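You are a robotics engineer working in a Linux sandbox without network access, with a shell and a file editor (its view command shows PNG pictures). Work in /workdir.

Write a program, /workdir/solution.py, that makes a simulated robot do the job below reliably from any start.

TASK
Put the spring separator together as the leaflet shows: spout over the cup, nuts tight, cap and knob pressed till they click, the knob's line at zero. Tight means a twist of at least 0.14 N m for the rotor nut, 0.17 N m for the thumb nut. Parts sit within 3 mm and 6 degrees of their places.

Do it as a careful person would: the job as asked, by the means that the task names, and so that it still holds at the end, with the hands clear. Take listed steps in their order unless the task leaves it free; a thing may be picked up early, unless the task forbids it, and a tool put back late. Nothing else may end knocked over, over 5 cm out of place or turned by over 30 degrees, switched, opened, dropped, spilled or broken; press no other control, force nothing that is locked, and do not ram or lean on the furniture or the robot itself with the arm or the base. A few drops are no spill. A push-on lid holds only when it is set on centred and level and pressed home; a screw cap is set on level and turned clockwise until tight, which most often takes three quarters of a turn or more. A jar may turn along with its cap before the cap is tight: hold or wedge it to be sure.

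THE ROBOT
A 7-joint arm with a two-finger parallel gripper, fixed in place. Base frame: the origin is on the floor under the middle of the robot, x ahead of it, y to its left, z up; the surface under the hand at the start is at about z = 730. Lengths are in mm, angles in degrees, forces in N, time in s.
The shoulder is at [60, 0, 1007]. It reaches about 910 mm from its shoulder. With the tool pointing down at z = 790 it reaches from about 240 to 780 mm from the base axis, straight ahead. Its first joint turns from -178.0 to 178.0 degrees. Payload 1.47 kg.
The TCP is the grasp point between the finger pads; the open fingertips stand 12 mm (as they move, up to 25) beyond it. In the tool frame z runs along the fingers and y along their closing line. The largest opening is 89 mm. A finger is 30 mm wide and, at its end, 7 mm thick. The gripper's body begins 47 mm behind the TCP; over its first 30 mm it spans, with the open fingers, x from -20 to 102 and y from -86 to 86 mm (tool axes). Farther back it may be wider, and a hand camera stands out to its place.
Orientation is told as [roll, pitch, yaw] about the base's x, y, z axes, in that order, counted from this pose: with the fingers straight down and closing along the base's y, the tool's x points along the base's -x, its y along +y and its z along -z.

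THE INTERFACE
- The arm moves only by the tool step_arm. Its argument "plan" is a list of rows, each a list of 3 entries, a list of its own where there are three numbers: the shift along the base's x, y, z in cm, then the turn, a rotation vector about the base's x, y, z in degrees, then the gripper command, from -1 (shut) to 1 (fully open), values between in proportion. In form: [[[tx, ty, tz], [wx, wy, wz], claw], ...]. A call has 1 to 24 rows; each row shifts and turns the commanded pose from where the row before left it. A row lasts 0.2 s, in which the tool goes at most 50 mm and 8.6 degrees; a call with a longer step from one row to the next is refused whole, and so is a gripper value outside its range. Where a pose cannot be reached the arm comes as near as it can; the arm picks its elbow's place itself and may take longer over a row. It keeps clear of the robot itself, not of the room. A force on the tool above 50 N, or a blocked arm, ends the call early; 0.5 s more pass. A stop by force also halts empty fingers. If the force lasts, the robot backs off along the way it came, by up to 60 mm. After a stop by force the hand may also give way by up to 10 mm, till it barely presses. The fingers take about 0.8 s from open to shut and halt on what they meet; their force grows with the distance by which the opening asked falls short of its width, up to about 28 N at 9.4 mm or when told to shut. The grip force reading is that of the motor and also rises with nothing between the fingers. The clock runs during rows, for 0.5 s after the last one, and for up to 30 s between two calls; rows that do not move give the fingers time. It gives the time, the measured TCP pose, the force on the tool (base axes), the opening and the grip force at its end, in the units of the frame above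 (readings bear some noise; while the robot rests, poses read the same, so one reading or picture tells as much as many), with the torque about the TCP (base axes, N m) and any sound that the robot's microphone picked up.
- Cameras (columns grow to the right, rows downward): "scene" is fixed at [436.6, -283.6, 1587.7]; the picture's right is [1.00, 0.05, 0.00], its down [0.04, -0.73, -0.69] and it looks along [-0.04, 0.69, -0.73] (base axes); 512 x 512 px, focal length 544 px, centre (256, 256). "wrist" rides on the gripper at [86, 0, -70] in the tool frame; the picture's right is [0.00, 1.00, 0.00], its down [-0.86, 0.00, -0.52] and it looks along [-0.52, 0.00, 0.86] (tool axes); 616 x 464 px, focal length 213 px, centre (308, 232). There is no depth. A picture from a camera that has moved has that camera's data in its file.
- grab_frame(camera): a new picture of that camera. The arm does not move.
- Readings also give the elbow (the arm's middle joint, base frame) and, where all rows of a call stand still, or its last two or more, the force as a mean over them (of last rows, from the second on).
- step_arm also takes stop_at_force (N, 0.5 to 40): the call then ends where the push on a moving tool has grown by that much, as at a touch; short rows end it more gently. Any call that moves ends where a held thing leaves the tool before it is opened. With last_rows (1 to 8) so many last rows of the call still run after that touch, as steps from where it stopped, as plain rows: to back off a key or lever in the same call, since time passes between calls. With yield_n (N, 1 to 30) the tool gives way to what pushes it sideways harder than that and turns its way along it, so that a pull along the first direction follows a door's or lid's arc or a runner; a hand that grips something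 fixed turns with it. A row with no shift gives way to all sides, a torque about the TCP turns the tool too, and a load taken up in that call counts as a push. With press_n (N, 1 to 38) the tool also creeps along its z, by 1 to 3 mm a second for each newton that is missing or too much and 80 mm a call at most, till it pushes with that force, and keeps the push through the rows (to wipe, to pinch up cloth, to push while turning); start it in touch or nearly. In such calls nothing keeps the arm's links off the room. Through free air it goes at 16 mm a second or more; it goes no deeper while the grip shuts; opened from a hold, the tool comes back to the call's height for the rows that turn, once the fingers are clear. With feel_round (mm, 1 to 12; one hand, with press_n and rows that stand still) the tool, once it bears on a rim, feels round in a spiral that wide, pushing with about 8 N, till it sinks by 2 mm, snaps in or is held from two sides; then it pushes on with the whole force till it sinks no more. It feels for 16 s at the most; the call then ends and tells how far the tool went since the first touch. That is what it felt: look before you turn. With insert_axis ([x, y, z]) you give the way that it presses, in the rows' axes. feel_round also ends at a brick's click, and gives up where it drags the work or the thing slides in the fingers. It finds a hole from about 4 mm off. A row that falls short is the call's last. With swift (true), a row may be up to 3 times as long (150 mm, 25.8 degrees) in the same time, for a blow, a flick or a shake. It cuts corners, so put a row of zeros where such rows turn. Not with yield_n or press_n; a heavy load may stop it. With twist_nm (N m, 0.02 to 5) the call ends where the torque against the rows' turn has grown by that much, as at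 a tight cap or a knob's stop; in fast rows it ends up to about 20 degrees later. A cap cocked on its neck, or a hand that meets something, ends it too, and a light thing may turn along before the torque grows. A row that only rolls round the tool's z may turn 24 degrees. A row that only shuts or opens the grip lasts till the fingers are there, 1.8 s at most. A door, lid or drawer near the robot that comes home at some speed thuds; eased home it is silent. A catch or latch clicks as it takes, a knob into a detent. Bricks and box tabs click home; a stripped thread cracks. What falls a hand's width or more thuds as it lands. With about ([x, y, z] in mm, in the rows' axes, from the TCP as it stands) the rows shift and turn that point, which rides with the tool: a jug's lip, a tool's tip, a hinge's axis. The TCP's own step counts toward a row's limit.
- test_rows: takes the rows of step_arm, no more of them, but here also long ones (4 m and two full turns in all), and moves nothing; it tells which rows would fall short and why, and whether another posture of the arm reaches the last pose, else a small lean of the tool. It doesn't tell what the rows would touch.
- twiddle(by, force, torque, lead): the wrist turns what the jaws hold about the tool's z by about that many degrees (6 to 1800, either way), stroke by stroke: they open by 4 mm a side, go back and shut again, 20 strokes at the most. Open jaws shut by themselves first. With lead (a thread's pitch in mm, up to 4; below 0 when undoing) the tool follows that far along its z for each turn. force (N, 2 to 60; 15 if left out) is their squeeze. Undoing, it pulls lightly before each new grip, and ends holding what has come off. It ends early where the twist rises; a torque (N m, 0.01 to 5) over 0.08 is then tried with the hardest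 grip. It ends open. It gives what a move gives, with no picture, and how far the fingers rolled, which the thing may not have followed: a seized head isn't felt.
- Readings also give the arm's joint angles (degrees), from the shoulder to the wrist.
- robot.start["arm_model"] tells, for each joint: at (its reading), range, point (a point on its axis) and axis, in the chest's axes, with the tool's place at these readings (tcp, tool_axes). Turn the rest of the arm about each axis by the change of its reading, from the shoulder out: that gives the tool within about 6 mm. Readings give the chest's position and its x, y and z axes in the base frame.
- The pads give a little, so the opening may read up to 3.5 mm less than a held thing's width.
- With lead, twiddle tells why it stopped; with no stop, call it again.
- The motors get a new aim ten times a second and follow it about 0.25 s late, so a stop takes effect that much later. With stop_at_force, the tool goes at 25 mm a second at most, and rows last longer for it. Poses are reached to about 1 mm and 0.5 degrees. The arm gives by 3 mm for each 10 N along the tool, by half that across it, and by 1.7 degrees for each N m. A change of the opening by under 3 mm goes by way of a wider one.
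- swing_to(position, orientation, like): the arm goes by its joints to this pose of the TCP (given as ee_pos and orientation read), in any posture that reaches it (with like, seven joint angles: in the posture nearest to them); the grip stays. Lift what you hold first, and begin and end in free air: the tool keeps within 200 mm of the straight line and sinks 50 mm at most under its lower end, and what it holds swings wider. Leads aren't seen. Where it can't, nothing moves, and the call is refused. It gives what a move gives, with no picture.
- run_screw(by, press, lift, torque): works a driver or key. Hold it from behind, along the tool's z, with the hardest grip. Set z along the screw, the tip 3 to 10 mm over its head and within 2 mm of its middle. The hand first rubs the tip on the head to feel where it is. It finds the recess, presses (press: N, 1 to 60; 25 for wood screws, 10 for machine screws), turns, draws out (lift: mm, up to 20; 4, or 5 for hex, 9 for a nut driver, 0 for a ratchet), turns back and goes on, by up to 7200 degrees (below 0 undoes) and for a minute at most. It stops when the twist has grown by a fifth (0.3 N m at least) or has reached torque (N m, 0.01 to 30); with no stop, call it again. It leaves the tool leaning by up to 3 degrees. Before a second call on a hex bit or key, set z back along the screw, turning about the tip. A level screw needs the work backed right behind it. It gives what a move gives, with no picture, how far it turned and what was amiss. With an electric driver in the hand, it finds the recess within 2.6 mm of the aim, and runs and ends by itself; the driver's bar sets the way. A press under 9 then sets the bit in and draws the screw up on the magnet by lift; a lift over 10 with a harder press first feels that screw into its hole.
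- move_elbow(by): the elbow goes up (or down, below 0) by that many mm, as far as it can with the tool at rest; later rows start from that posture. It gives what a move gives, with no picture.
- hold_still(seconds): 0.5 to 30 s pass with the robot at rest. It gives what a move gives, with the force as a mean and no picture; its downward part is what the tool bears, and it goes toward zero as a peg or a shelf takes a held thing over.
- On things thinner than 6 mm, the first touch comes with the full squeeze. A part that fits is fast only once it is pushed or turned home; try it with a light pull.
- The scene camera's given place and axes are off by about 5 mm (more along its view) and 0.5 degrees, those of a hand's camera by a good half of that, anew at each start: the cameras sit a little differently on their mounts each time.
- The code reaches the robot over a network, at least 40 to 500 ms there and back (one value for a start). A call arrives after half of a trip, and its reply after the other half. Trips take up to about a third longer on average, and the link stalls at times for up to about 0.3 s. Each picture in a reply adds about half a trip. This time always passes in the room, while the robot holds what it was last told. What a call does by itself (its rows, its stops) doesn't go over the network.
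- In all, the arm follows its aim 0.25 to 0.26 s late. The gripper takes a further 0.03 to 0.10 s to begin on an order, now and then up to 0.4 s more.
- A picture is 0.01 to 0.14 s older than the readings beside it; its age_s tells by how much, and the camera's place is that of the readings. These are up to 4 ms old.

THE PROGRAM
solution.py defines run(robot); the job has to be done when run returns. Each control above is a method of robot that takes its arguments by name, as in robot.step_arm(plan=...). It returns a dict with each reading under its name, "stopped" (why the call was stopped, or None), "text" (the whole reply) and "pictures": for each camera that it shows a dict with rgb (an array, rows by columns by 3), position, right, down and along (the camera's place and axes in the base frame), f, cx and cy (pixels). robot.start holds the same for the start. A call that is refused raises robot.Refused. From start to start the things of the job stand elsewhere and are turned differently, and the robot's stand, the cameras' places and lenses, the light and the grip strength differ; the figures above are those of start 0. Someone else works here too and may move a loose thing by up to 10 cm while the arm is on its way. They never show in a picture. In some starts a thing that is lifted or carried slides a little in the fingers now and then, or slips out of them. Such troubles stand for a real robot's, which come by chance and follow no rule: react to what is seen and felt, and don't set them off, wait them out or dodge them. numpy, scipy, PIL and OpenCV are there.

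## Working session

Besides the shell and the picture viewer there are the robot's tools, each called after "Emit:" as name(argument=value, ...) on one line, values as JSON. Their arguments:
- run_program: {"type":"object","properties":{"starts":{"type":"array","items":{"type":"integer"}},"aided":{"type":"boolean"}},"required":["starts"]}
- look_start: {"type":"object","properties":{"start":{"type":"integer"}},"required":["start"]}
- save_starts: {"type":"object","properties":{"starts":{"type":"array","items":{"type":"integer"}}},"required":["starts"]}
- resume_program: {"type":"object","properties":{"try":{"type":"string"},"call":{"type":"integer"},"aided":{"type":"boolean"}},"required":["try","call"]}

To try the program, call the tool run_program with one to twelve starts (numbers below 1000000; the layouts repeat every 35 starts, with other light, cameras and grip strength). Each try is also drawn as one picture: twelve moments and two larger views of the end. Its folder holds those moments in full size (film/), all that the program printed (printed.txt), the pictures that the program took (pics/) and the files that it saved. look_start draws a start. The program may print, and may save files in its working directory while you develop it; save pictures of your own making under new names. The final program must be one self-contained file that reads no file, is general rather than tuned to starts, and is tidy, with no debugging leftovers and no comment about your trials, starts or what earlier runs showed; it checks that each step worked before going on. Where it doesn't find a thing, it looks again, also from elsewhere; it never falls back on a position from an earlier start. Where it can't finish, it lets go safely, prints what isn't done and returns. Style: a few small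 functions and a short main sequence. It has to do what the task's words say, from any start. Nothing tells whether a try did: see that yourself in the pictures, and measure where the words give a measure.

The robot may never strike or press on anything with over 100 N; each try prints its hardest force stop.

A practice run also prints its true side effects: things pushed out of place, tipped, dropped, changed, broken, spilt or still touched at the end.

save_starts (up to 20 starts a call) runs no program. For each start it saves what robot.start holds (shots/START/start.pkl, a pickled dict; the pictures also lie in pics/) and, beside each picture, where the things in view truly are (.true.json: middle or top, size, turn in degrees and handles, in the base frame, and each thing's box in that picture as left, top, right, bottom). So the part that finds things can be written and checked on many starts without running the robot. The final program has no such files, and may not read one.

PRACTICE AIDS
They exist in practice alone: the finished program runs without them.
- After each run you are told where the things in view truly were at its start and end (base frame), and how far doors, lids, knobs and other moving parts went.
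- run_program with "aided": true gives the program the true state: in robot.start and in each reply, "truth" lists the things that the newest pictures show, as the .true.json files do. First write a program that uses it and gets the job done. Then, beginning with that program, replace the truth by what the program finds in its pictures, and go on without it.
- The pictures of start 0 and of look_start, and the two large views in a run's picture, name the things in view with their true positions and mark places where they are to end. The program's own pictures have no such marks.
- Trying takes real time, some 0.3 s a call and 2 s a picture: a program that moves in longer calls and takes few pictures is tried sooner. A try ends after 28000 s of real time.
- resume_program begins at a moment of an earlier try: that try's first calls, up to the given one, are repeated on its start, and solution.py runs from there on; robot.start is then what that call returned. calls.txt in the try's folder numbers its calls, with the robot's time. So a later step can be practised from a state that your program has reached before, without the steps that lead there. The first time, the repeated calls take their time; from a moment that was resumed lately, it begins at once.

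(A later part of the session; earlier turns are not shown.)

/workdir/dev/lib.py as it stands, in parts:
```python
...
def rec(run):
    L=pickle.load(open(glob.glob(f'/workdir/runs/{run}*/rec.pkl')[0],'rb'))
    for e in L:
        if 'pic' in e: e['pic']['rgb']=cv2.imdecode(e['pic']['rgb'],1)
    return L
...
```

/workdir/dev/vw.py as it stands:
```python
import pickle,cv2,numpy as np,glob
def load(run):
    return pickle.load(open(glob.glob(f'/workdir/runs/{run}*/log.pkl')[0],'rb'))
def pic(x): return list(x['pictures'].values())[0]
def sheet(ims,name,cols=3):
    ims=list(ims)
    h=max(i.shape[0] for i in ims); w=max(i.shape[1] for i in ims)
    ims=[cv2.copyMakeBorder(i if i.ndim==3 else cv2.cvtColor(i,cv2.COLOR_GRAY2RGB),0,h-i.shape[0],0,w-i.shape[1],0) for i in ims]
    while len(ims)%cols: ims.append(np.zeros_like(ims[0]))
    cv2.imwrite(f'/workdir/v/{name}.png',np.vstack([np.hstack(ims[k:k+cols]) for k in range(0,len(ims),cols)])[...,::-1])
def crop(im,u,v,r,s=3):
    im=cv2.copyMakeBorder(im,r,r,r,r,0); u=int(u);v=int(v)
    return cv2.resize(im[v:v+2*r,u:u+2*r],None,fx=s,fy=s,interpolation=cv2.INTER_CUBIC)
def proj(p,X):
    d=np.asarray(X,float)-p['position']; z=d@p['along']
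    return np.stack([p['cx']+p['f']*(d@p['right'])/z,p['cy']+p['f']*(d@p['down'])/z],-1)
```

```bash
cd /workdir; cat > dev/jj.py <<'E'
from lib import *
L=pickle.load(open(f'/workdir/runs/{sys.argv[1]}/rec.pkl','rb'))
a,b=int(sys.argv[2]),int(sys.argv[3])
for e in L:
    if a<=e['n']<=b and 'joint angles' in e and e['call']!='grab_frame':
        print(e['n'],e['call'][:9],e['ee_pos'],np.round(e['orientation']).astype(int).tolist(),np.round(e['joint angles']).astype(int).tolist(),e['elbow'],'SHORT' if 'out of reach' in e['text'] else '')
E
dev/py jj.py 018_start12 58 145; dev/py -c "
import pickle,pprint
s=pickle.load(open('/workdir/shots/0/start.pkl','rb')); pprint.pprint(s['arm_model']); print(s.keys())"
```

```text
58 step_arm [456.7, -65.5, 936.8] [0, 16, 170] [3, -22, -12, 149, -8, 37, 6] [-4.2, -12.0, 1295.6] 
60 step_arm [502.5, 185.4, 929.9] [0, 1, -52] [32, 4, -10, 118, 2, 58, -107] [127.0, 33.7, 1293.4] 
61 step_arm [501.5, 198.6, 930.1] [0, 0, -46] [32, 5, -8, 118, 1, 58, -111] [127.7, 32.8, 1296.4] 
62 step_arm [500.5, 198.3, 827.6] [0, 0, -46] [31, 14, -7, 124, 3, 42, -112] [168.1, 57.8, 1277.0] 
63 step_arm [501.5, 197.6, 802.3] [0, 0, -46] [31, 17, -7, 125, 3, 38, -112] [180.6, 65.8, 1272.6] 
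65 step_arm [501.4, 198.0, 929.3] [0, 0, -137] [32, 5, -8, 118, 1, 57, -19] [126.9, 33.0, 1292.8] 
66 step_arm [501.5, 197.9, 929.4] [0, 0, -156] [33, 5, -9, 118, 1, 57, -1] [126.9, 33.0, 1292.8] 
67 step_arm [501.5, 198.1, 827.9] [0, 0, -156] [37, 14, -13, 124, 5, 42, -3] [166.2, 63.4, 1279.8] 
68 step_arm [501.5, 197.6, 803.1] [0, 0, -156] [36, 17, -12, 125, 6, 38, -4] [175.8, 73.8, 1272.3] 
70 step_arm [501.9, 197.8, 928.9] [0, 0, 112] [39, 5, -15, 118, 2, 57, 91] [128.0, 37.6, 1295.5] 
71 step_arm [501.9, 197.9, 928.9] [0, 0, 94] [39, 5, -15, 118, 2, 57, 109] [128.0, 37.6, 1295.5] 
72 step_arm [501.1, 198.3, 827.9] [0, 0, 94] [42, 15, -18, 124, 7, 42, 105] [161.2, 69.9, 1278.1] 
73 step_arm [501.4, 197.9, 802.5] [0, 0, 94] [41, 18, -17, 125, 8, 38, 104] [173.7, 80.7, 1270.1] 
75 step_arm [501.4, 197.9, 802.6] [0, 0, 94] [41, 18, -17, 125, 8, 38, 104] [173.7, 80.7, 1270.1] 
76 move_elbo [501.4, 197.9, 802.6] [0, 0, 94] [41, 18, -17, 125, 8, 38, 104] [173.7, 80.7, 1270.1] SHORT
77 step_arm [498.3, 199.4, 931.0] [0, -18, -135] [36, 18, -10, 98, -3, 81, -18] [177.2, 74.9, 1271.0] 
78 step_arm [494.5, 200.7, 933.4] [0, -32, -30] [37, -3, -2, 133, -44, 45, -85] [90.2, 17.7, 1303.6] 
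79 step_arm [494.8, 201.6, 815.8] [0, -32, -30] [36, 12, -4, 135, -60, 32, -66] [150.6, 60.3, 1285.4] 
80 step_arm [494.4, 201.6, 771.5] [0, -32, -30] [39, 19, -8, 133, -67, 28, -57] [177.1, 82.4, 1270.2] 
81 step_arm [494.5, 201.7, 759.4] [0, -32, -30] [39, 21, -8, 132, -69, 27, -55] [182.8, 90.4, 1263.4] 
82 step_arm [494.4, 201.6, 760.1] [0, -32, -30] [39, 21, -8, 133, -69, 27, -55] [182.5, 91.1, 1258.9] 
83 step_arm [494.5, 201.6, 760.1] [0, -32, -30] [39, 21, -8, 132, -68, 28, -56] [183.0, 90.0, 1262.0] 
84 step_arm [495.2, 201.4, 772.7] [0, -32, -30] [38, 19, -7, 133, -66, 28, -58] [174.3, 85.3, 1268.7] 
85 step_arm [480.7, 207.0, 784.8] [1, 53, 163] [16, 51, 41, 130, 69, -79, -21] [292.7, 101.1, 1158.7] 
86 step_arm [479.9, 208.4, 777.0] [0, 56, 155] [25, 54, 34, 122, 76, -80, -17] [286.0, 134.6, 1141.9] 
87 step_arm [480.3, 208.8, 756.2] [0, 56, 155] [29, 56, 30, 121, 76, -78, -14] [282.3, 151.6, 1132.1] 
88 step_arm [480.3, 208.9, 756.4] [0, 56, 155] [29, 56, 30, 121, 76, -78, -14] [282.3, 151.6, 1132.1] 
89 step_arm [480.7, 208.8, 791.2] [0, 56, 155] [28, 50, 32, 123, 79, -77, -18] [271.0, 140.2, 1160.0] 
90 move_elbo [480.7, 208.7, 791.4] [0, 57, 155] [38, 46, 20, 124, 84, -69, -16] [239.9, 165.3, 1175.3] SHORT
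91 step_arm [490.8, 203.3, 928.0] [0, 22, -107] [152, -91, -63, 105, 94, -95, -176] [337.8, -98.0, 1025.6] SHORT
92 step_arm [489.2, 203.6, 928.2] [0, 22, -107] [152, -91, -63, 106, 94, -94, -175] [340.7, -95.3, 1026.0] SHORT
93 step_arm [489.2, 203.6, 928.2] [1, 22, -107] [152, -91, -63, 106, 94, -94, -175] [341.5, -96.4, 1029.2] SHORT
94 step_arm [487.9, 204.0, 927.0] [0, 21, -106] [152, -91, -63, 106, 94, -95, -175] [343.1, -97.3, 1027.3] SHORT
95 step_arm [487.1, 204.7, 926.0] [1, 21, -106] [152, -91, -64, 106, 94, -95, -175] [341.9, -94.7, 1025.5] SHORT
97 move_elbo [487.0, 204.7, 925.9] [1, 21, -106] [152, -91, -64, 106, 94, -95, -175] [341.9, -94.7, 1025.5] SHORT
98 step_arm [500.7, 199.5, 929.5] [0, 0, -155] [166, -61, -96, 81, 119, -89, -140] [327.3, -13.3, 1142.7] 
99 step_arm [500.2, 198.9, 827.3] [0, 0, -155] [164, -67, -103, 90, 114, -78, -136] [338.5, -24.4, 1115.1] 
100 step_arm [499.6, 199.7, 802.4] [0, 0, -156] [165, -69, -104, 91, 112, -76, -134] [341.9, -27.1, 1099.4] 
102 move_elbo [499.8, 199.8, 802.7] [0, 0, -156] [174, -53, -127, 88, 134, -63, -147] [318.0, 15.3, 1155.6] SHORT
103 step_arm [499.7, 200.2, 929.7] [0, 0, 113] [173, -46, -122, 78, 141, -77, -61] [293.6, 16.5, 1192.6] 
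104 step_arm [499.8, 199.9, 929.2] [0, 0, 94] [174, -46, -122, 78, 142, -77, -43] [293.3, 20.0, 1191.5] 
105 step_arm [500.4, 200.4, 827.5] [0, 0, 95] [173, -52, -124, 86, 134, -66, -37] [312.5, 13.6, 1160.6] 
106 step_arm [500.7, 199.8, 802.2] [0, 0, 95] [172, -56, -123, 88, 130, -65, -34] [320.9, 9.7, 1151.1] 
108 step_arm [500.7, 199.8, 802.4] [0, 0, 95] [172, -56, -123, 88, 130, -65, -34] [320.9, 9.7, 1151.1] 
109 move_elbo [500.7, 199.9, 802.4] [0, 0, 95] [173, -54, -125, 88, 132, -64, -35] [317.0, 13.0, 1151.6] SHORT
110 step_arm [494.6, 122.6, 929.2] [0, 0, 178] [151, -54, -98, 91, 126, -83, -121] [295.8, -70.1, 1175.4] 
111 step_arm [491.0, 108.6, 929.0] [0, 0, -165] [148, -57, -94, 94, 123, -85, -136] [296.0, -89.2, 1164.7] 
113 step_arm [491.4, 108.0, 811.3] [0, 0, -165] [148, -63, -103, 102, 115, -73, -131] [314.4, -94.3, 1127.5] 
114 step_arm [491.9, 108.8, 801.5] [0, 0, -165] [149, -64, -104, 103, 114, -72, -131] [315.1, -98.0, 1124.7] 
116 step_arm [490.9, 108.6, 776.1] [0, 0, -165] [150, -65, -107, 104, 112, -69, -130] [318.8, -94.3, 1118.4] 
117 step_arm [491.0, 108.6, 776.3] [0, 0, -165] [150, -65, -107, 104, 112, -69, -130] [318.8, -94.3, 1118.4] 
119 step_arm [491.7, 107.9, 788.2] [0, 0, -165] [149, -64, -106, 103, 113, -70, -131] [318.3, -94.2, 1122.1] 
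120 move_elbo [491.6, 108.5, 788.2] [0, 0, -165] [171, -41, -145, 98, 151, -51, -157] [286.6, -4.2, 1200.0] SHORT
121 step_arm [500.2, 171.3, 827.1] [0, -16, -134] [175, -72, -109, 69, 117, -95, -167] [348.1, 25.5, 1080.7] SHORT
122 step_arm [498.7, 171.3, 826.2] [0, -16, -133] [175, -72, -109, 70, 117, -94, -167] [349.2, 21.8, 1080.0] SHORT
123 step_arm [498.8, 171.4, 826.1] [0, -16, -133] [175, -73, -109, 69, 117, -95, -167] [346.1, 25.9, 1079.1] 
124 step_arm [498.7, 171.4, 826.1] [0, -16, -133] [175, -73, -109, 69, 117, -95, -167] [346.1, 25.9, 1079.1] 
125 step_arm [498.7, 171.4, 826.1] [0, -16, -133] [175, -73, -109, 69, 117, -95, -167] [346.1, 25.9, 1079.1] 
126 step_arm [498.1, 169.6, 856.3] [0, -16, -133] [176, -68, -111, 69, 122, -95, -169] [343.7, 27.3, 1096.4] SHORT
127 move_elbo [498.0, 169.6, 856.1] [0, -16, -133] [176, -68, -111, 69, 122, -95, -169] [340.6, 29.0, 1097.5] SHORT
128 step_arm [496.0, 168.0, 874.6] [0, -15, -133] [175, -65, -113, 70, 125, -95, -170] [339.6, 24.8, 1113.8] SHORT
130 move_elbo [496.0, 168.2, 874.4] [0, -15, -133] [175, -65, -113, 69, 125, -95, -170] [337.6, 24.0, 1113.7] SHORT
131 step_arm [495.0, 167.6, 885.2] [0, -15, -133] [175, -64, -112, 70, 125, -95, -170] [334.5, 23.9, 1118.8] SHORT
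133 move_elbo [495.2, 167.5, 885.2] [0, -15, -133] [175, -64, -112, 70, 125, -95, -170] [334.5, 23.9, 1118.8] SHORT
134 step_arm [494.8, 166.2, 895.9] [0, -15, -133] [176, -61, -115, 69, 128, -95, -172] [330.1, 26.4, 1128.5] SHORT
136 move_elbo [494.6, 166.4, 895.8] [0, -15, -133] [176, -61, -115, 69, 128, -95, -172] [330.6, 25.1, 1127.6] SHORT
137 step_arm [493.3, 165.2, 907.8] [0, -14, -134] [175, -59, -116, 69, 130, -95, -172] [329.2, 25.7, 1135.5] SHORT
139 move_elbo [493.3, 165.3, 907.7] [0, -14, -133] [175, -59, -116, 69, 130, -95, -173] [325.7, 25.6, 1137.3] SHORT
140 step_arm [491.7, 164.1, 918.9] [0, -14, -133] [175, -57, -117, 69, 132, -95, -174] [323.6, 25.6, 1145.3] SHORT
142 move_elbo [491.9, 164.3, 919.3] [0, -14, -133] [175, -57, -117, 69, 132, -95, -174] [319.1, 23.7, 1146.5] SHORT
143 step_arm [458.0, -65.9, 937.0] [0, 16, 170] [98, -24, -89, 118, 144, -51, -144] [128.5, -108.0, 1279.6] 
145 move_elbo [458.1, -65.9, 937.1] [0, 16, 170] [105, -11, -105, 116, 162, -46, -162] [127.2, -54.6, 1294.0] SHORT
{'at': [69.17, 4.74, 0.11, 103.95, -0.01, 71.3, -110.72],
 'axis': [[0.0, 0.0, 1.0],
          [-0.9346, 0.3557, 0.0],
          [0.0294, 0.0772, 0.9966],
          [-0.9353, 0.3539, 0.0002],
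          [0.3352, 0.886, -0.3205],
          [-0.9353, 0.3538, -0.0001],
          [0.0001, 0.0, -1.0]],
 'point': [[60.0, 0.0, 0.0],
           [60.0, 0.0, 0.0],
           [68.6, 22.6, 292.0],
           [87.1, 71.6, 287.7],
           [210.7, 398.2, 251.3],
           [210.7, 398.2, 251.3],
           [237.6, 469.3, 154.3]],
 'range': [[-175.0, 175.0],
           [-116.0, 118.0],
           [-175.0, 175.0],
           [-3.0, 181.0],
           [-175.0, 175.0],
           [-95.0, 178.0],
           [-175.0, 175.0]],
 'slides': [False, False, False, False, False, False, False],
 'tcp': [237.6, 469.3, 4.5],
 'tool_axes': [[-1.0, 0.0, -0.0001], [0.0, 1.0, 0.0], [0.0001, 0.0, -1.0]]}
dict_keys(['stopped', 'text', 'time_s', 'ee_pos', 'orientation', 'contact_force', 'wrist_torque', 'finger_gap', 'grasp_force', 'joint angles', 'elbow', 'chest position', 'chest axes', 'pictures', 'arm_model'])
```

```bash
cd /workdir; grep -h "out of reach\|robot's body" runs/017_start*/dbg.txt | grep -v move_elbow | cut -c1-330 | head -40; grep -h "move_elbow" runs/017_start*/dbg.txt | wc -l;  grep -h "move_elbow" runs/017_start*/dbg.txt | grep -c "out of reach"
```

```text
209
208
```

```bash
cd /workdir; for r in 24 3; do echo == $r; grep -v "^   #\|^identify\|^base\|^gap\|^calib" runs/018_start$r/dbg.txt | awk '$1=="there"{ if ($(NF-2)<0.2||$NF<0.2||$(NF-3)>2) print; next} {print}' | sed 's/, /,/g; s/\[1.0,0.0,0.0,//' | cut -c1-130 | head -75; done
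```

```text
== 24
CHECKPOINT 0 call 26 t 54.0
TOPPLE paddle
see paddle [0.01,-0.52] 0.45 0.55 0.51 51
see paddle [-0.01,0.24] -0.27 0.64 0.51 44
EXAMINE paddle 73 183.84,0.0,1.0,0.0,376.12,0.0,0.0,1.0,730.1,0.0,0.0,0.0,1.0]
RECOGNISED paddle [177.7,375.47,738.74] 90.97 -0.1 0.61 0.74
   TRUTH-lie [-0.7,-0.47,0.26] tilt 90 91 yaw -169.0 28
PLAN turn paddle 90.97 0.97 32.0 58.0 -61.15 -52.34 3.99 [174.78,374.91,730.15]
touch 0.54
touch 0.33
EXAMINE paddle 101 [-0.92,0.39,0.02,174.78,-0.39,-0.92,0.01,374.91,0.02,0.0,1.0,730.15,0.0,0.0,0.0,1.0]
RECOGNISED paddle [175.77,374.47,743.9] 0.0 0.0 0.61 0.87
RESULT paddle up 240.9
TOPPLE thumb nut
see thumb nut [0.14,0.01] 0.0 0.74 0.69 79
see thumb nut [2.27,-2.0] 0.0 0.01 0.69 80
TOPPLE FAILED it is not where it was
EXAMINE thumb_nut 144 480.74,0.0,1.0,0.0,356.61,0.0,0.0,1.0,730.0,0.0,0.0,0.0,1.0]
RECOGNISED thumb nut [481.2,356.94,738.0] 0.0 0.0 0.56 0.99
RESULT thumb nut up 327.7
TOPPLE paddle
see paddle [-0.36,-0.2] -0.65 0.56 0.49 51
see paddle [0.4,-0.17] 0.69 0.6 0.49 49
EXAMINE paddle 195 384.31,0.0,1.0,0.0,356.1,0.0,0.0,1.0,730.1,0.0,0.0,0.0,1.0]
RECOGNISED paddle [384.35,356.05,738.9] 89.52 0.17 0.59 0.81
PLAN turn paddle 89.52 0.0 32.0 57.52 -100.18 77.61 4.11 [375.0,300.0,730.0]
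touch 0.03
touch 0.02
EXAMINE paddle 227 [0.47,0.88,0.0,375.0,-0.88,0.47,0.0,300.0,0.0,0.0,1.0,730.0,0.0,0.0,0.0,1.0]
RECOGNISED paddle [375.8,300.92,743.9] 0.0 0.0 0.59 0.9
RESULT paddle up 508.3
TOPPLE cup
see cup [-0.37,-0.38] 0.0 0.59 0.61 151
see cup [0.29,0.29] 0.0 0.63 0.61 154
there paddle 0.56 0.48 0.61 0.13
EXAMINE cup 278 211.43,0.0,1.0,0.0,348.56,0.0,0.0,1.0,714.0,0.0,0.0,0.0,1.0]
RECOGNISED cup [210.53,350.29,755.45] 85.73 -0.27 0.51 0.13
PLAN turn cup 85.73 0.0 32.0 53.73 67.99 51.09 54.57 [225.0,350.0,730.0]
touch -1.39
touch 1.79
EXAMINE cup 309 [-0.91,0.41,0.0,225.0,-0.41,-0.91,-0.0,350.0,-0.0,-0.0,1.0,730.0,0.0,0.0,0.0,1.0]
RECOGNISED cup [227.73,350.18,750.0] 0.0 0.0 0.57 0.67
RESULT cup up 686.4
real 473.57 cpu 52.4
== 3
CHECKPOINT 0 call 27 t 56.4
TOPPLE paddle
see paddle [0.13,0.46] 0.98 0.45 0.48 51
see paddle [0.2,-0.41] -0.6 0.57 0.48 46
there paddle 2.21 0.51 0.46 0.76
there paddle 2.05 0.48 0.38 0.9
EXAMINE paddle 76 [0.0,-1.0,0.0,297.78,1.0,0.0,0.0,269.31,0.0,0.0,1.0,735.0,0.0,0.0,0.0,1.0]
RECOGNISED paddle [296.86,270.77,743.9] 0.0 0.0 0.52 0.72
   TRUTH-lie [0.14,-0.77,0.1] tilt 180 0 yaw -96.0 83
RESULT paddle up 168.5
TOPPLE hopper
see hopper [0.2,-0.12] 0.0 0.49 0.5 126
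see hopper [-0.05,0.02] 0.0 0.56 0.5 147
there paddle 5.2 0.1 0.52 0.0
EXAMINE paddle 127 [-0.73,-0.68,0.0,383.6,0.68,-0.73,0.0,267.32,0.0,0.0,1.0,735.0,0.0,0.0,0.0,1.0]
RECOGNISED paddle [376.83,262.1,731.88] 89.17 -0.45 0.54 0.96
   TRUTH-lie [0.17,-0.1,0.12] tilt 90 89 yaw -96.0 -96
EXAMINE hopper 143 273.46,0.0,1.0,0.0,232.56,0.0,0.0,1.0,718.0,0.0,0.0,0.0,1.0]
RECOGNISED hopper [272.55,229.15,752.65] 69.97 0.44 0.4 0.45
   TRUTH-lie [0.45,-0.15,-0.65] tilt 70 70 yaw -114.0 -26
PLAN turn hopper 69.97 69.97 0.0 0.0 18.94 -108.14 56.0 [264.97,230.69,743.31]
touch -0.31
touch 0.24
EXAMINE hopper 174 [-0.8,0.17,-0.58,264.97,-0.6,-0.3,0.74,230.69,-0.04,0.94,0.34,743.31,0.0,0.0,0.0,1.0]
RECOGNISED hopper [249.66,250.37,751.82] 69.44 -0.44 0.39 0.3
   TRUTH-lie [0.34,-0.37,0.18] tilt 69 69 yaw 127.0 -144
PLAN turn hopper 69.44 0.0 32.0 37.44 70.11 76.23 55.99 [250.0,250.0,730.0]
touch -0.82
touch 0.61
EXAMINE hopper 202 [-0.81,0.58,0.0,250.0,-0.58,-0.81,0.0,250.0,-0.0,-0.0,1.0,730.0,0.0,0.0,0.0,1.0]
RECOGNISED hopper [250.03,250.15,756.0] 0.0 0.0 0.51 0.51
   TRUTH-lie [-0.03,-0.15,0.0] tilt 0 0 yaw 128.0 -144
RESULT hopper up 463.3
TOPPLE spacer
see spacer [0.13,0.32] 0.0 0.56 0.55 105
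see spacer [0.05,-0.04] 0.0 0.54 0.55 102
there paddle 2.01 0.5 0.46 0.78
EXAMINE spacer 258 253.55,0.0,1.0,0.0,430.2,0.0,0.0,1.0,730.0,0.0,0.0,0.0,1.0]
RECOGNISED spacer [277.47,410.99,743.88] 68.54 -0.6 0.0 0.13
   TRUTH-lie [-105.47,48.01,-8.88] tilt 180 69 yaw -121.0 91
EXAMINE spacer 274 543.88,0.0,1.0,0.0,259.57,0.0,0.0,1.0,875.0,0.0,0.0,0.0,1.0]
RECOGNISED spacer [549.83,277.58,881.47] 69.35 137.03 0.21 0.47
   TRUTH-lie [-377.83,181.42,-146.47] tilt 180 69 yaw -121.0 -46
EXAMINE spacer 293 467.72,0.0,1.0,0.0,147.0,0.0,0.0,1.0,739.0,0.0,0.0,0.0,1.0]
RECOGNISED spacer [465.22,140.65,748.01] 82.96 3.92 0.14 0.07
   TRUTH-lie [-293.22,318.35,-13.01] tilt 180 83 yaw -121.0 -62
EXAMINE spacer 312 470.01,0.0,1.0,0.0,55.79,0.0,0.0,1.0,739.0,0.0,0.0,0.0,1.0]
RECOGNISED spacer [479.92,46.3,748.72] 78.64 4.4 0.25 0.49
   TRUTH-lie [-307.92,412.7,-13.72] tilt 180 79 yaw -121.0 131
PLAN turn spacer 78.64 78.64 0.0 0.0 -144.01 -125.0 27.17 [552.6,29.15,743.33]
```

```bash
cd /workdir; cat > dev/jj2.py <<'E'
from lib import *
for f in sorted(glob.glob('/workdir/runs/01[478]_*/rec.pkl')):
    L=pickle.load(open(f,'rb'))
    J=np.array([e['joint angles'] for e in L if 'joint angles' in e])
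    short=sum('out of reach' in e['text'] for e in L if e['call']=='step_arm')
    print(f.split('/')[-2],len(L),L[-1].get('time_s'),J.min(0).astype(int),J.max(0).astype(int),(abs(J[:,2])>60).sum(),short, sorted({str(e['stopped'])[:30] for e in L if e.get('stopped')}))
E
dev/py jj2.py
```

```text
014_start0 281 None [  24  -36  -39   72  -25   28 -133] [102  46  43 157  25  71 125] 0 0 ['stopped in row 11: the force o', 'stopped in row 15: the force o', 'stopped in row 19: the force o', 'stopped in row 4: the force on', 'stopped in row 5: the force on', 'stopped in row 8: the force on', 'stopped in row 9: the held thi']
014_start1 599 None [  18  -35  -37   36  -23   26 -130] [ 86  70  33 158  23  90 132] 0 0 ['stopped in row 10: the force o', 'stopped in row 12: the force o', 'stopped in row 12: the torque ', 'stopped in row 13: the force o', 'stopped in row 14: the force o', 'stopped in row 16: the force o', 'stopped in row 16: the torque ', 'stopped in row 17: the force o', 'stopped in row 18: the force o', 'stopped in row 2: the torque g', 'stopped in row 3: the force on', 'stopped in row 4: the force on', 'stopped in row 5: the force on', 'stopped in row 6: the force on', 'stopped in row 7: the force on', 'stopped in row 8: the force on', 'stopped in row 9: the force on']
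014_start11 693 None [  12  -16  -26   32  -19   16 -129] [ 71  72  29 143  19  89 129] 0 0 ['stopped in row 10: the force o', 'stopped in row 11: the force o', 'stopped in row 13: the force o', 'stopped in row 14: the force o', 'stopped in row 15: the force o', 'stopped in row 18: the force o', 'stopped in row 22: the force o', 'stopped in row 23: the force o', 'stopped in row 24: the force o', 'stopped in row 2: the torque g', 'stopped in row 3: the force on', 'stopped in row 4: the force on', 'stopped in row 5: the force on', 'stopped in row 5: the torque g', 'stopped in row 6: the torque g', 'stopped in row 7: the force on', 'stopped in row 8: the force on', 'stopped in row 9: the force on', 'stopped in row 9: the torque g']
014_start2 553 None [  27  -12  -25   31  -41    9 -132] [ 84  72  30 140  18  86 128] 0 0 ['stopped in row 10: the force o', 'stopped in row 10: the torque ', 'stopped in row 11: the force o', 'stopped in row 13: the force o', 'stopped in row 14: the force o', 'stopped in row 17: the force o', 'stopped in row 18: the force o', 'stopped in row 19: the force o', 'stopped in row 21: the force o', 'stopped in row 22: the force o', 'stopped in row 4: the force on', 'stopped in row 5: the force on', 'stopped in row 6: the force on', 'stopped in row 7: the force on', 'stopped in row 8: the force on', 'stopped in row 9: the force on']
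014_start3 207 None [  10  -54  -36   97  -28   20 -155] [ 77  36  26 166  24  82 131] 0 0 ['stopped in row 19: the held th', 'stopped in row 1: the held thi']
014_start34 588 None [  24  -24  -38   32  -26   27 -136] [ 81  71  33 151  25  95 131] 0 0 ['stopped in row 11: the force o', 'stopped in row 13: the force o', 'stopped in row 14: the torque ', 'stopped in row 15: the force o', 'stopped in row 17: the force o', 'stopped in row 17: the torque ', 'stopped in row 18: the force o', 'stopped in row 23: the force o', 'stopped in row 3: the torque g', 'stopped in row 6: the force on', 'stopped in row 8: the force on', 'stopped in row 8: the held thi', 'stopped in row 9: the force on']
014_start4 761 None [  28  -30  -36   34  -28   25 -135] [ 96  66  38 154  20  90 125] 0 0 ['stopped in row 11: the force o', 'stopped in row 11: the held th', 'stopped in row 11: the torque ', 'stopped in row 12: the force o', 'stopped in row 13: the force o', 'stopped in row 13: the torque ', 'stopped in row 14: the force o', 'stopped in row 17: the force o', 'stopped in row 2: the torque g', 'stopped in row 3: the force on', 'stopped in row 3: the torque g', 'stopped in row 4: the force on', 'stopped in row 4: the torque g', 'stopped in row 5: the force on', 'stopped in row 6: the force on', 'stopped in row 7: the force on', 'stopped in row 8: the force on', 'stopped in row 8: the held thi', 'stopped in row 9: the force on']
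014_start5 726 None [  21  -13  -33   32  -12   15 -129] [ 89  72  22 141  21  87 127] 0 0 ['stopped in row 10: the force o', 'stopped in row 11: the force o', 'stopped in row 12: the force o', 'stopped in row 13: the force o', 'stopped in row 14: the force o', 'stopped in row 15: the force o', 'stopped in row 17: the force o', 'stopped in row 18: the force o', 'stopped in row 2: the torque g', 'stopped in row 3: the force on', 'stopped in row 3: the torque g', 'stopped in row 4: the force on', 'stopped in row 4: the torque g', 'stopped in row 5: the force on', 'stopped in row 6: the force on', 'stopped in row 8: the torque g', 'stopped in row 9: the force on', 'stopped in row 9: the torque g']
014_start6 588 None [  24  -38  -31   39  -23   25 -129] [ 96  61  34 158  20  88 128] 0 0 ['stopped in row 10: the force o', 'stopped in row 12: the force o', 'stopped in row 13: the force o', 'stopped in row 13: the torque ', 'stopped in row 14: the force o', 'stopped in row 17: the force o', 'stopped in row 17: the torque ', 'stopped in row 18: the force o', 'stopped in row 19: the force o', 'stopped in row 2: the force on', 'stopped in row 2: the torque g', 'stopped in row 4: the torque g', 'stopped in row 5: the force on', 'stopped in row 6: the force on', 'stopped in row 8: the force on', 'stopped in row 9: the force on']
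014_start7 678 None [  21  -37  -30   36  -27   25 -130] [ 97  64  39 156  20  89 128] 0 0 ['stopped in row 10: the force o', 'stopped in row 10: the torque ', 'stopped in row 12: the force o', 'stopped in row 12: the torque ', 'stopped in row 13: the force o', 'stopped in row 14: the force o', 'stopped in row 15: the force o', 'stopped in row 17: the force o', 'stopped in row 18: the force o', 'stopped in row 19: the force o', 'stopped in row 2: the torque g', 'stopped in row 3: the force on', 'stopped in row 3: the torque g', 'stopped in row 4: the force on', 'stopped in row 5: the force on', 'stopped in row 6: the force on', 'stopped in row 7: the force on', 'stopped in row 8: the force on', 'stopped in row 8: the held thi', 'stopped in row 9: the force on']
014_start8 593 None [  28  -31  -35   38  -25   25 -130] [ 97  67  36 154  18  82 135] 0 0 ['stopped in row 12: the force o', 'stopped in row 13: the force o', 'stopped in row 13: the torque ', 'stopped in row 14: the force o', 'stopped in row 14: the torque ', 'stopped in row 17: the force o', 'stopped in row 18: the force o', 'stopped in row 19: the force o', 'stopped in row 1: the torque g', 'stopped in row 2: the force on', 'stopped in row 3: the force on', 'stopped in row 3: the held thi', 'stopped in row 3: the torque g', 'stopped in row 5: the torque g', 'stopped in row 6: the force on', 'stopped in row 7: the force on', 'stopped in row 9: the force on']
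014_start9 567 None [  35  -29  -27   34  -27    8 -127] [ 93  71  34 154  21  92 134] 0 0 ['stopped in row 10: the force o', 'stopped in row 11: the force o', 'stopped in row 12: the force o', 'stopped in row 12: the torque ', 'stopped in row 13: the force o', 'stopped in row 14: the force o', 'stopped in row 14: the torque ', 'stopped in row 15: the force o', 'stopped in row 16: the force o', 'stopped in row 18: the force o', 'stopped in row 23: the force o', 'stopped in row 2: the torque g', 'stopped in row 3: the torque g', 'stopped in row 4: the torque g', 'stopped in row 6: the force on', 'stopped in row 7: the force on', 'stopped in row 8: the force on', 'stopped in row 9: the force on']
017_start10 482 None [ -24  -15  -24   32  -28   28 -127] [ 74  67  51 143  19  84 168] 0 0 ['stopped in row 11: the force o', 'stopped in row 12: the held th', 'stopped in row 13: the force o', 'stopped in row 14: the force o', 'stopped in row 15: the force o', 'stopped in row 17: the force o', 'stopped in row 18: the force o', 'stopped in row 2: the held thi', 'stopped in row 4: the force on', 'stopped in row 5: the force on', 'stopped in row 6: the force on', 'stopped in row 6: the torque g', 'stopped in row 7: the force on', 'stopped in row 8: the force on', 'stopped in row 9: the force on']
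017_start23 621 None [  18  -27  -26   33  -27   29 -128] [ 80  69  33 150  18  96 131] 0 0 ['stopped in row 10: the force o', 'stopped in row 11: the force o', 'stopped in row 12: the force o', 'stopped in row 13: the force o', 'stopped in row 14: the force o', 'stopped in row 15: the force o', 'stopped in row 16: the force o', 'stopped in row 17: the torque ', 'stopped in row 18: the force o', 'stopped in row 20: the force o', 'stopped in row 2: the force on', 'stopped in row 2: the torque g', 'stopped in row 3: the torque g', 'stopped in row 5: the force on', 'stopped in row 6: the force on', 'stopped in row 7: the force on', 'stopped in row 9: the force on', 'stopped in row 9: the torque g']
017_start24 841 None [  11  -50  -45   87  -28   23 -133] [ 97  35  45 164  17  66 129] 0 0 ['stopped in row 12: the force o', 'stopped in row 14: the force o', 'stopped in row 14: the torque ', 'stopped in row 15: the force o', 'stopped in row 3: the force on', 'stopped in row 4: the force on', 'stopped in row 5: the force on', 'stopped in row 6: the force on', 'stopped in row 7: the force on', 'stopped in row 7: the held thi', 'stopped in row 8: the force on', 'stopped in row 9: the force on']
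017_start25 653 None [  11  -16  -47   31  -17   26 -170] [ 85  70  32 143  24  85 128] 0 0 ['stopped in row 10: the force o', 'stopped in row 11: the force o', 'stopped in row 12: the force o', 'stopped in row 13: the force o', 'stopped in row 14: the force o', 'stopped in row 15: the force o', 'stopped in row 17: the force o', 'stopped in row 18: the force o', 'stopped in row 19: the force o', 'stopped in row 20: the force o', 'stopped in row 23: the force o', 'stopped in row 3: the force on', 'stopped in row 3: the torque g', 'stopped in row 5: the torque g', 'stopped in row 6: the force on', 'stopped in row 6: the torque g', 'stopped in row 7: the force on', 'stopped in row 7: the torque g']
017_start26 610 None [  22  -25  -31   35  -23   29 -129] [ 90  71  29 150  22  95 128] 0 0 ['stopped in row 10: the force o', 'stopped in row 11: the force o', 'stopped in row 13: the force o', 'stopped in row 14: the force o', 'stopped in row 14: the torque ', 'stopped in row 16: the force o', 'stopped in row 18: the force o', 'stopped in row 2: the torque g', 'stopped in row 4: the force on', 'stopped in row 5: the force on', 'stopped in row 6: the force on', 'stopped in row 7: the force on', 'stopped in row 8: the force on', 'stopped in row 9: the force on']
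017_start27 637 None [  31  -32  -35   35  -22   24 -132] [107  67  32 155  21  92 123] 0 0 ['stopped in row 10: the force o', 'stopped in row 11: the force o', 'stopped in row 11: the torque ', 'stopped in row 12: the force o', 'stopped in row 13: the force o', 'stopped in row 14: the force o', 'stopped in row 15: the torque ', 'stopped in row 17: the force o', 'stopped in row 21: the force o', 'stopped in row 23: the force o', 'stopped in row 2: the torque g', 'stopped in row 3: the torque g', 'stopped in row 4: the force on', 'stopped in row 4: the torque g', 'stopped in row 5: the force on', 'stopped in row 6: the force on', 'stopped in row 7: the force on', 'stopped in row 9: the force on']
017_start28 616 None [  28  -49 -129   35  -54   23 -130] [175  62  38 162  14  84 130] 18 0 ['stopped in row 10: the force o', 'stopped in row 10: the torque ', 'stopped in row 11: the force o', 'stopped in row 13: the force o', 'stopped in row 14: the force o', 'stopped in row 14: the torque ', 'stopped in row 15: the force o', 'stopped in row 16: the force o', 'stopped in row 17: the force o', 'stopped in row 18: the force o', 'stopped in row 23: the force o', 'stopped in row 2: the torque g', 'stopped in row 3: the force on', 'stopped in row 3: the torque g', 'stopped in row 5: the force on', 'stopped in row 7: the force on', 'stopped in row 9: the force on']
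017_start29 624 None [  36  -30  -37   35  -20   26 -135] [105  66  36 154  17  73 127] 0 0 ['stopped in row 11: the force o', 'stopped in row 12: the force o', 'stopped in row 14: the force o', 'stopped in row 14: the torque ', 'stopped in row 15: the force o', 'stopped in row 17: the force o', 'stopped in row 18: the force o', 'stopped in row 20: the force o', 'stopped in row 3: the force on', 'stopped in row 4: the force on', 'stopped in row 5: the force on', 'stopped in row 6: the force on', 'stopped in row 7: the force on', 'stopped in row 8: the force on', 'stopped in row 9: the force on']
017_start30 694 None [   9  -17  -65   33  -18   26 -165] [ 92  75  40 143  44  85 136] 2 0 ['stopped in row 12: the force o', 'stopped in row 13: the force o', 'stopped in row 14: the force o', 'stopped in row 15: the force o', 'stopped in row 17: the force o', 'stopped in row 18: the force o', 'stopped in row 2: the torque g', 'stopped in row 3: the force on', 'stopped in row 4: the force on', 'stopped in row 5: the force on', 'stopped in row 5: the torque g', 'stopped in row 6: the force on', 'stopped in row 7: the force on', 'stopped in row 8: the force on', 'stopped in row 8: the torque g']
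017_start31 981 None [  25  -19  -26   34  -28   26 -132] [ 94  68  36 146  16  90 127] 0 0 ['stopped in row 11: the force o', 'stopped in row 11: the torque ', 'stopped in row 12: the force o', 'stopped in row 13: the torque ', 'stopped in row 14: the force o', 'stopped in row 17: the force o', 'stopped in row 18: the force o', 'stopped in row 23: the force o', 'stopped in row 2: the torque g', 'stopped in row 3: the force on', 'stopped in row 3: the torque g', 'stopped in row 4: the force on', 'stopped in row 5: the force on', 'stopped in row 6: the force on', 'stopped in row 7: the force on', 'stopped in row 8: the force on', 'stopped in row 9: the force on', 'stopped in row 9: the torque g']
017_start32 592 None [  30  -31  -28   35  -25   25 -163] [ 96  70  33 154  15  87 129] 0 0 ['stopped in row 11: the force o', 'stopped in row 11: the torque ', 'stopped in row 12: the force o', 'stopped in row 13: the force o', 'stopped in row 14: the force o', 'stopped in row 14: the torque ', 'stopped in row 15: the force o', 'stopped in row 17: the force o', 'stopped in row 18: the force o', 'stopped in row 2: the torque g', 'stopped in row 3: the torque g', 'stopped in row 4: the force on', 'stopped in row 5: the force on', 'stopped in row 7: the force on', 'stopped in row 8: the force on', 'stopped in row 9: the force on']
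017_start33 668 None [  10  -18  -51   34  -22   22 -131] [ 81  73  48 142  29  84 128] 0 0 ['stopped in row 12: the force o', 'stopped in row 13: the force o', 'stopped in row 14: the force o', 'stopped in row 15: the force o', 'stopped in row 18: the force o', 'stopped in row 19: the force o', 'stopped in row 21: the force o', 'stopped in row 23: the force o', 'stopped in row 2: the torque g', 'stopped in row 3: the torque g', 'stopped in row 4: the force on', 'stopped in row 4: the torque g', 'stopped in row 5: the force on', 'stopped in row 5: the torque g', 'stopped in row 6: the force on', 'stopped in row 6: the torque g', 'stopped in row 8: the force on', 'stopped in row 9: the force on']
018_start12 437 None [   1  -91 -145   18  -68  -95 -176] [176  56  41 148 167  80 126] 282 170 ['stopped in row 13: the force o', 'stopped in row 22: the force o']
018_start24 314 None [-140  -53  -99   92  -94    6 -159] [170  76 165 164 102  87 165] 95 0 ['stopped in row 21: the force o', 'stopped in row 22: the force o', 'stopped in row 4: the force on']
```

```bash
cd /workdir; ls runs/018_start3 runs/018_start3/pics | head -20; awk '/TOPPLE spacer/{p=1} p&&/EXAMINE spacer/{exit} p' runs/018_start3/dbg.txt | grep -v "^there\|^base" | cut -c1-150 | tail -32; grep calib runs/018_start3/dbg.txt
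```

```text
runs/018_start3:
dbg.txt
printed.txt
solution.py
state_0.pkl
   #228 move_elbow {'by': 100} t518.0 p[303.0, 157.6, 935.8] y-146 F[-0.3, -0.2, 0.1] M[0.0, -0.01, 0.03] g49.1/0.0 j3=27 out of reach, approached as 
   #229 15  t521.6 p[154.3, 346.7, 934.8] y-105 F[-0.22, -0.01, 0.43] M[-0.05, 0.02, -0.01] g49.1/0.0 j3=69 
   #230 picture
   #231 move_elbow {'by': 100} t523.0 p[155.2, 346.5, 934.4] y-105 F[0.3, 0.3, -0.2] M[-0.02, 0.05, 0.01] g49.1/0.0 j3=55 out of reach, approached as 
   #232 15  t526.8 p[299.4, 505.1, 938.0] y-115 F[0.52, 0.29, 0.05] M[-0.02, -0.03, -0.03] g49.1/0.0 j3=116 
   #233 picture
   #234 move_elbow {'by': 100} t528.3 p[299.3, 505.3, 938.4] y-116 F[0.5, -0.3, 0.2] M[0.0, 0.03, 0.02] g49.1/0.0 j3=150 out of reach, approached as f
   #235 24  t533.8 p[631.2, 236.2, 937.6] y-158 F[0.7, 0.4, 0.5] M[-0.03, 0.02, 0.01] g49.1/0.1 j3=94 out of reach, approached as far as the arm can: 
   #236 3  t535.1 p[640.4, 214.5, 937.3] y-160 F[0.14, -0.29, -0.15] M[0.01, -0.02, 0.02] g49.1/0.1 j3=93 
   #237 picture
   #238 15  t538.8 p[499.8, 24.9, 936.9] y-177 F[-0.42, -0.15, -0.07] M[0.03, -0.04, 0.02] g49.1/0.1 j3=80 
   #239 picture
identify spacer [-239.1, -121.04, 0.0] 0.56
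   #240 move_elbow {'by': 100} t543.5 p[499.6, 24.8, 937.3] y-177 F[0.7, -0.1, -0.1] M[0.05, -0.02, 0.0] g49.1/0.1 j3=113 
   #241 24  t548.9 p[272.2, 419.2, 930.1] y-11 F[0.0, 0.1, 0.0] M[-0.02, 0.0, -0.04] g49.1/0.0 j3=138 
   #242 3  t550.1 p[254.5, 430.6, 928.6] y-4 F[-0.14, 0.3, -0.22] M[-0.02, 0.02, 0.01] g49.1/0.1 j3=139 
   #243 8  t552.3 p[252.5, 428.8, 818.7] y-4 F[0.21, -0.18, -0.18] M[0.0, -0.01, 0.03] g49.1/0.1 j3=139 
   #244 8 {'stop_at_force': 5} t554.5 p[253.4, 430.1, 793.8] y-4 F[-0.04, -0.14, -0.11] M[0.0, 0.01, 0.02] g49.1/0.0 j3=139 
   #245 picture
   #246 move_elbow {'by': 100} t556.0 p[253.2, 430.6, 794.0] y-4 F[0.9, 0.0, 1.4] M[-0.02, 0.02, 0.01] g49.1/0.0 j3=170 out of reach, approached as fa
   #247 24  t561.4 p[253.2, 429.6, 928.7] y-96 F[-0.6, -0.4, -0.1] M[0.0, 0.02, 0.02] g49.1/0.0 j3=116 
   #248 6  t563.1 p[254.2, 429.7, 928.4] y-114 F[-0.05, 0.2, -0.01] M[0.01, 0.03, -0.03] g49.1/0.0 j3=112 
   #249 8  t565.3 p[254.6, 429.5, 815.7] y-114 F[0.29, -0.25, -0.53] M[-0.01, -0.01, -0.02] g49.1/0.0 j3=120 
   #250 7 {'stop_at_force': 5} t567.3 p[252.9, 431.3, 795.6] y-114 F[-0.08, 0.08, -0.36] M[0.01, 0.0, 0.02] g49.1/0.0 j3=121 
   #251 picture
   #252 move_elbow {'by': 100} t568.8 p[252.9, 430.6, 795.4] y-114 F[-1.0, 0.2, -0.2] M[0.01, -0.03, 0.02] g49.1/0.0 j3=150 out of reach, approached a
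   #253 24  t572.1 p[253.0, 430.6, 929.9] y-156 F[0.2, 0.2, -0.1] M[0.02, 0.01, 0.01] g49.1/0.1 j3=86 out of reach, approached as far as the arm can: 
   #254 6  t572.9 p[252.8, 428.5, 930.2] y-157 F[-0.3, 0.4, 0.2] M[-0.04, 0.03, -0.01] g49.1/0.0 j3=86 out of reach, approached as far as the arm can:
   #255 11  t573.7 p[252.9, 427.8, 927.9] y-157 F[0.8, -0.6, 0.4] M[-0.05, 0.02, 0.02] g49.1/0.1 j3=86 out of reach, approached as far as the arm can:
   #256 24 {'stop_at_force': 5} t574.5 p[253.2, 426.0, 924.6] y-158 F[0.2, 0.1, 0.7] M[-0.04, 0.02, -0.04] g49.1/0.2 j3=85 out of reach, approached as
   #257 5 {'stop_at_force': 5} t575.3 p[253.3, 425.9, 923.6] y-158 F[-0.2, 1.0, 0.0] M[-0.01, -0.02, -0.02] g49.1/0.1 j3=85 out of reach, approached a
   #258 picture
calib [508.36, 347.19, 730.0] -44.89 0.46 [-2.11, 2.51, 5.02] [0.16, -0.03, -0.0]ls: cannot access 'runs/018_start3/pics': No such file or directory
```

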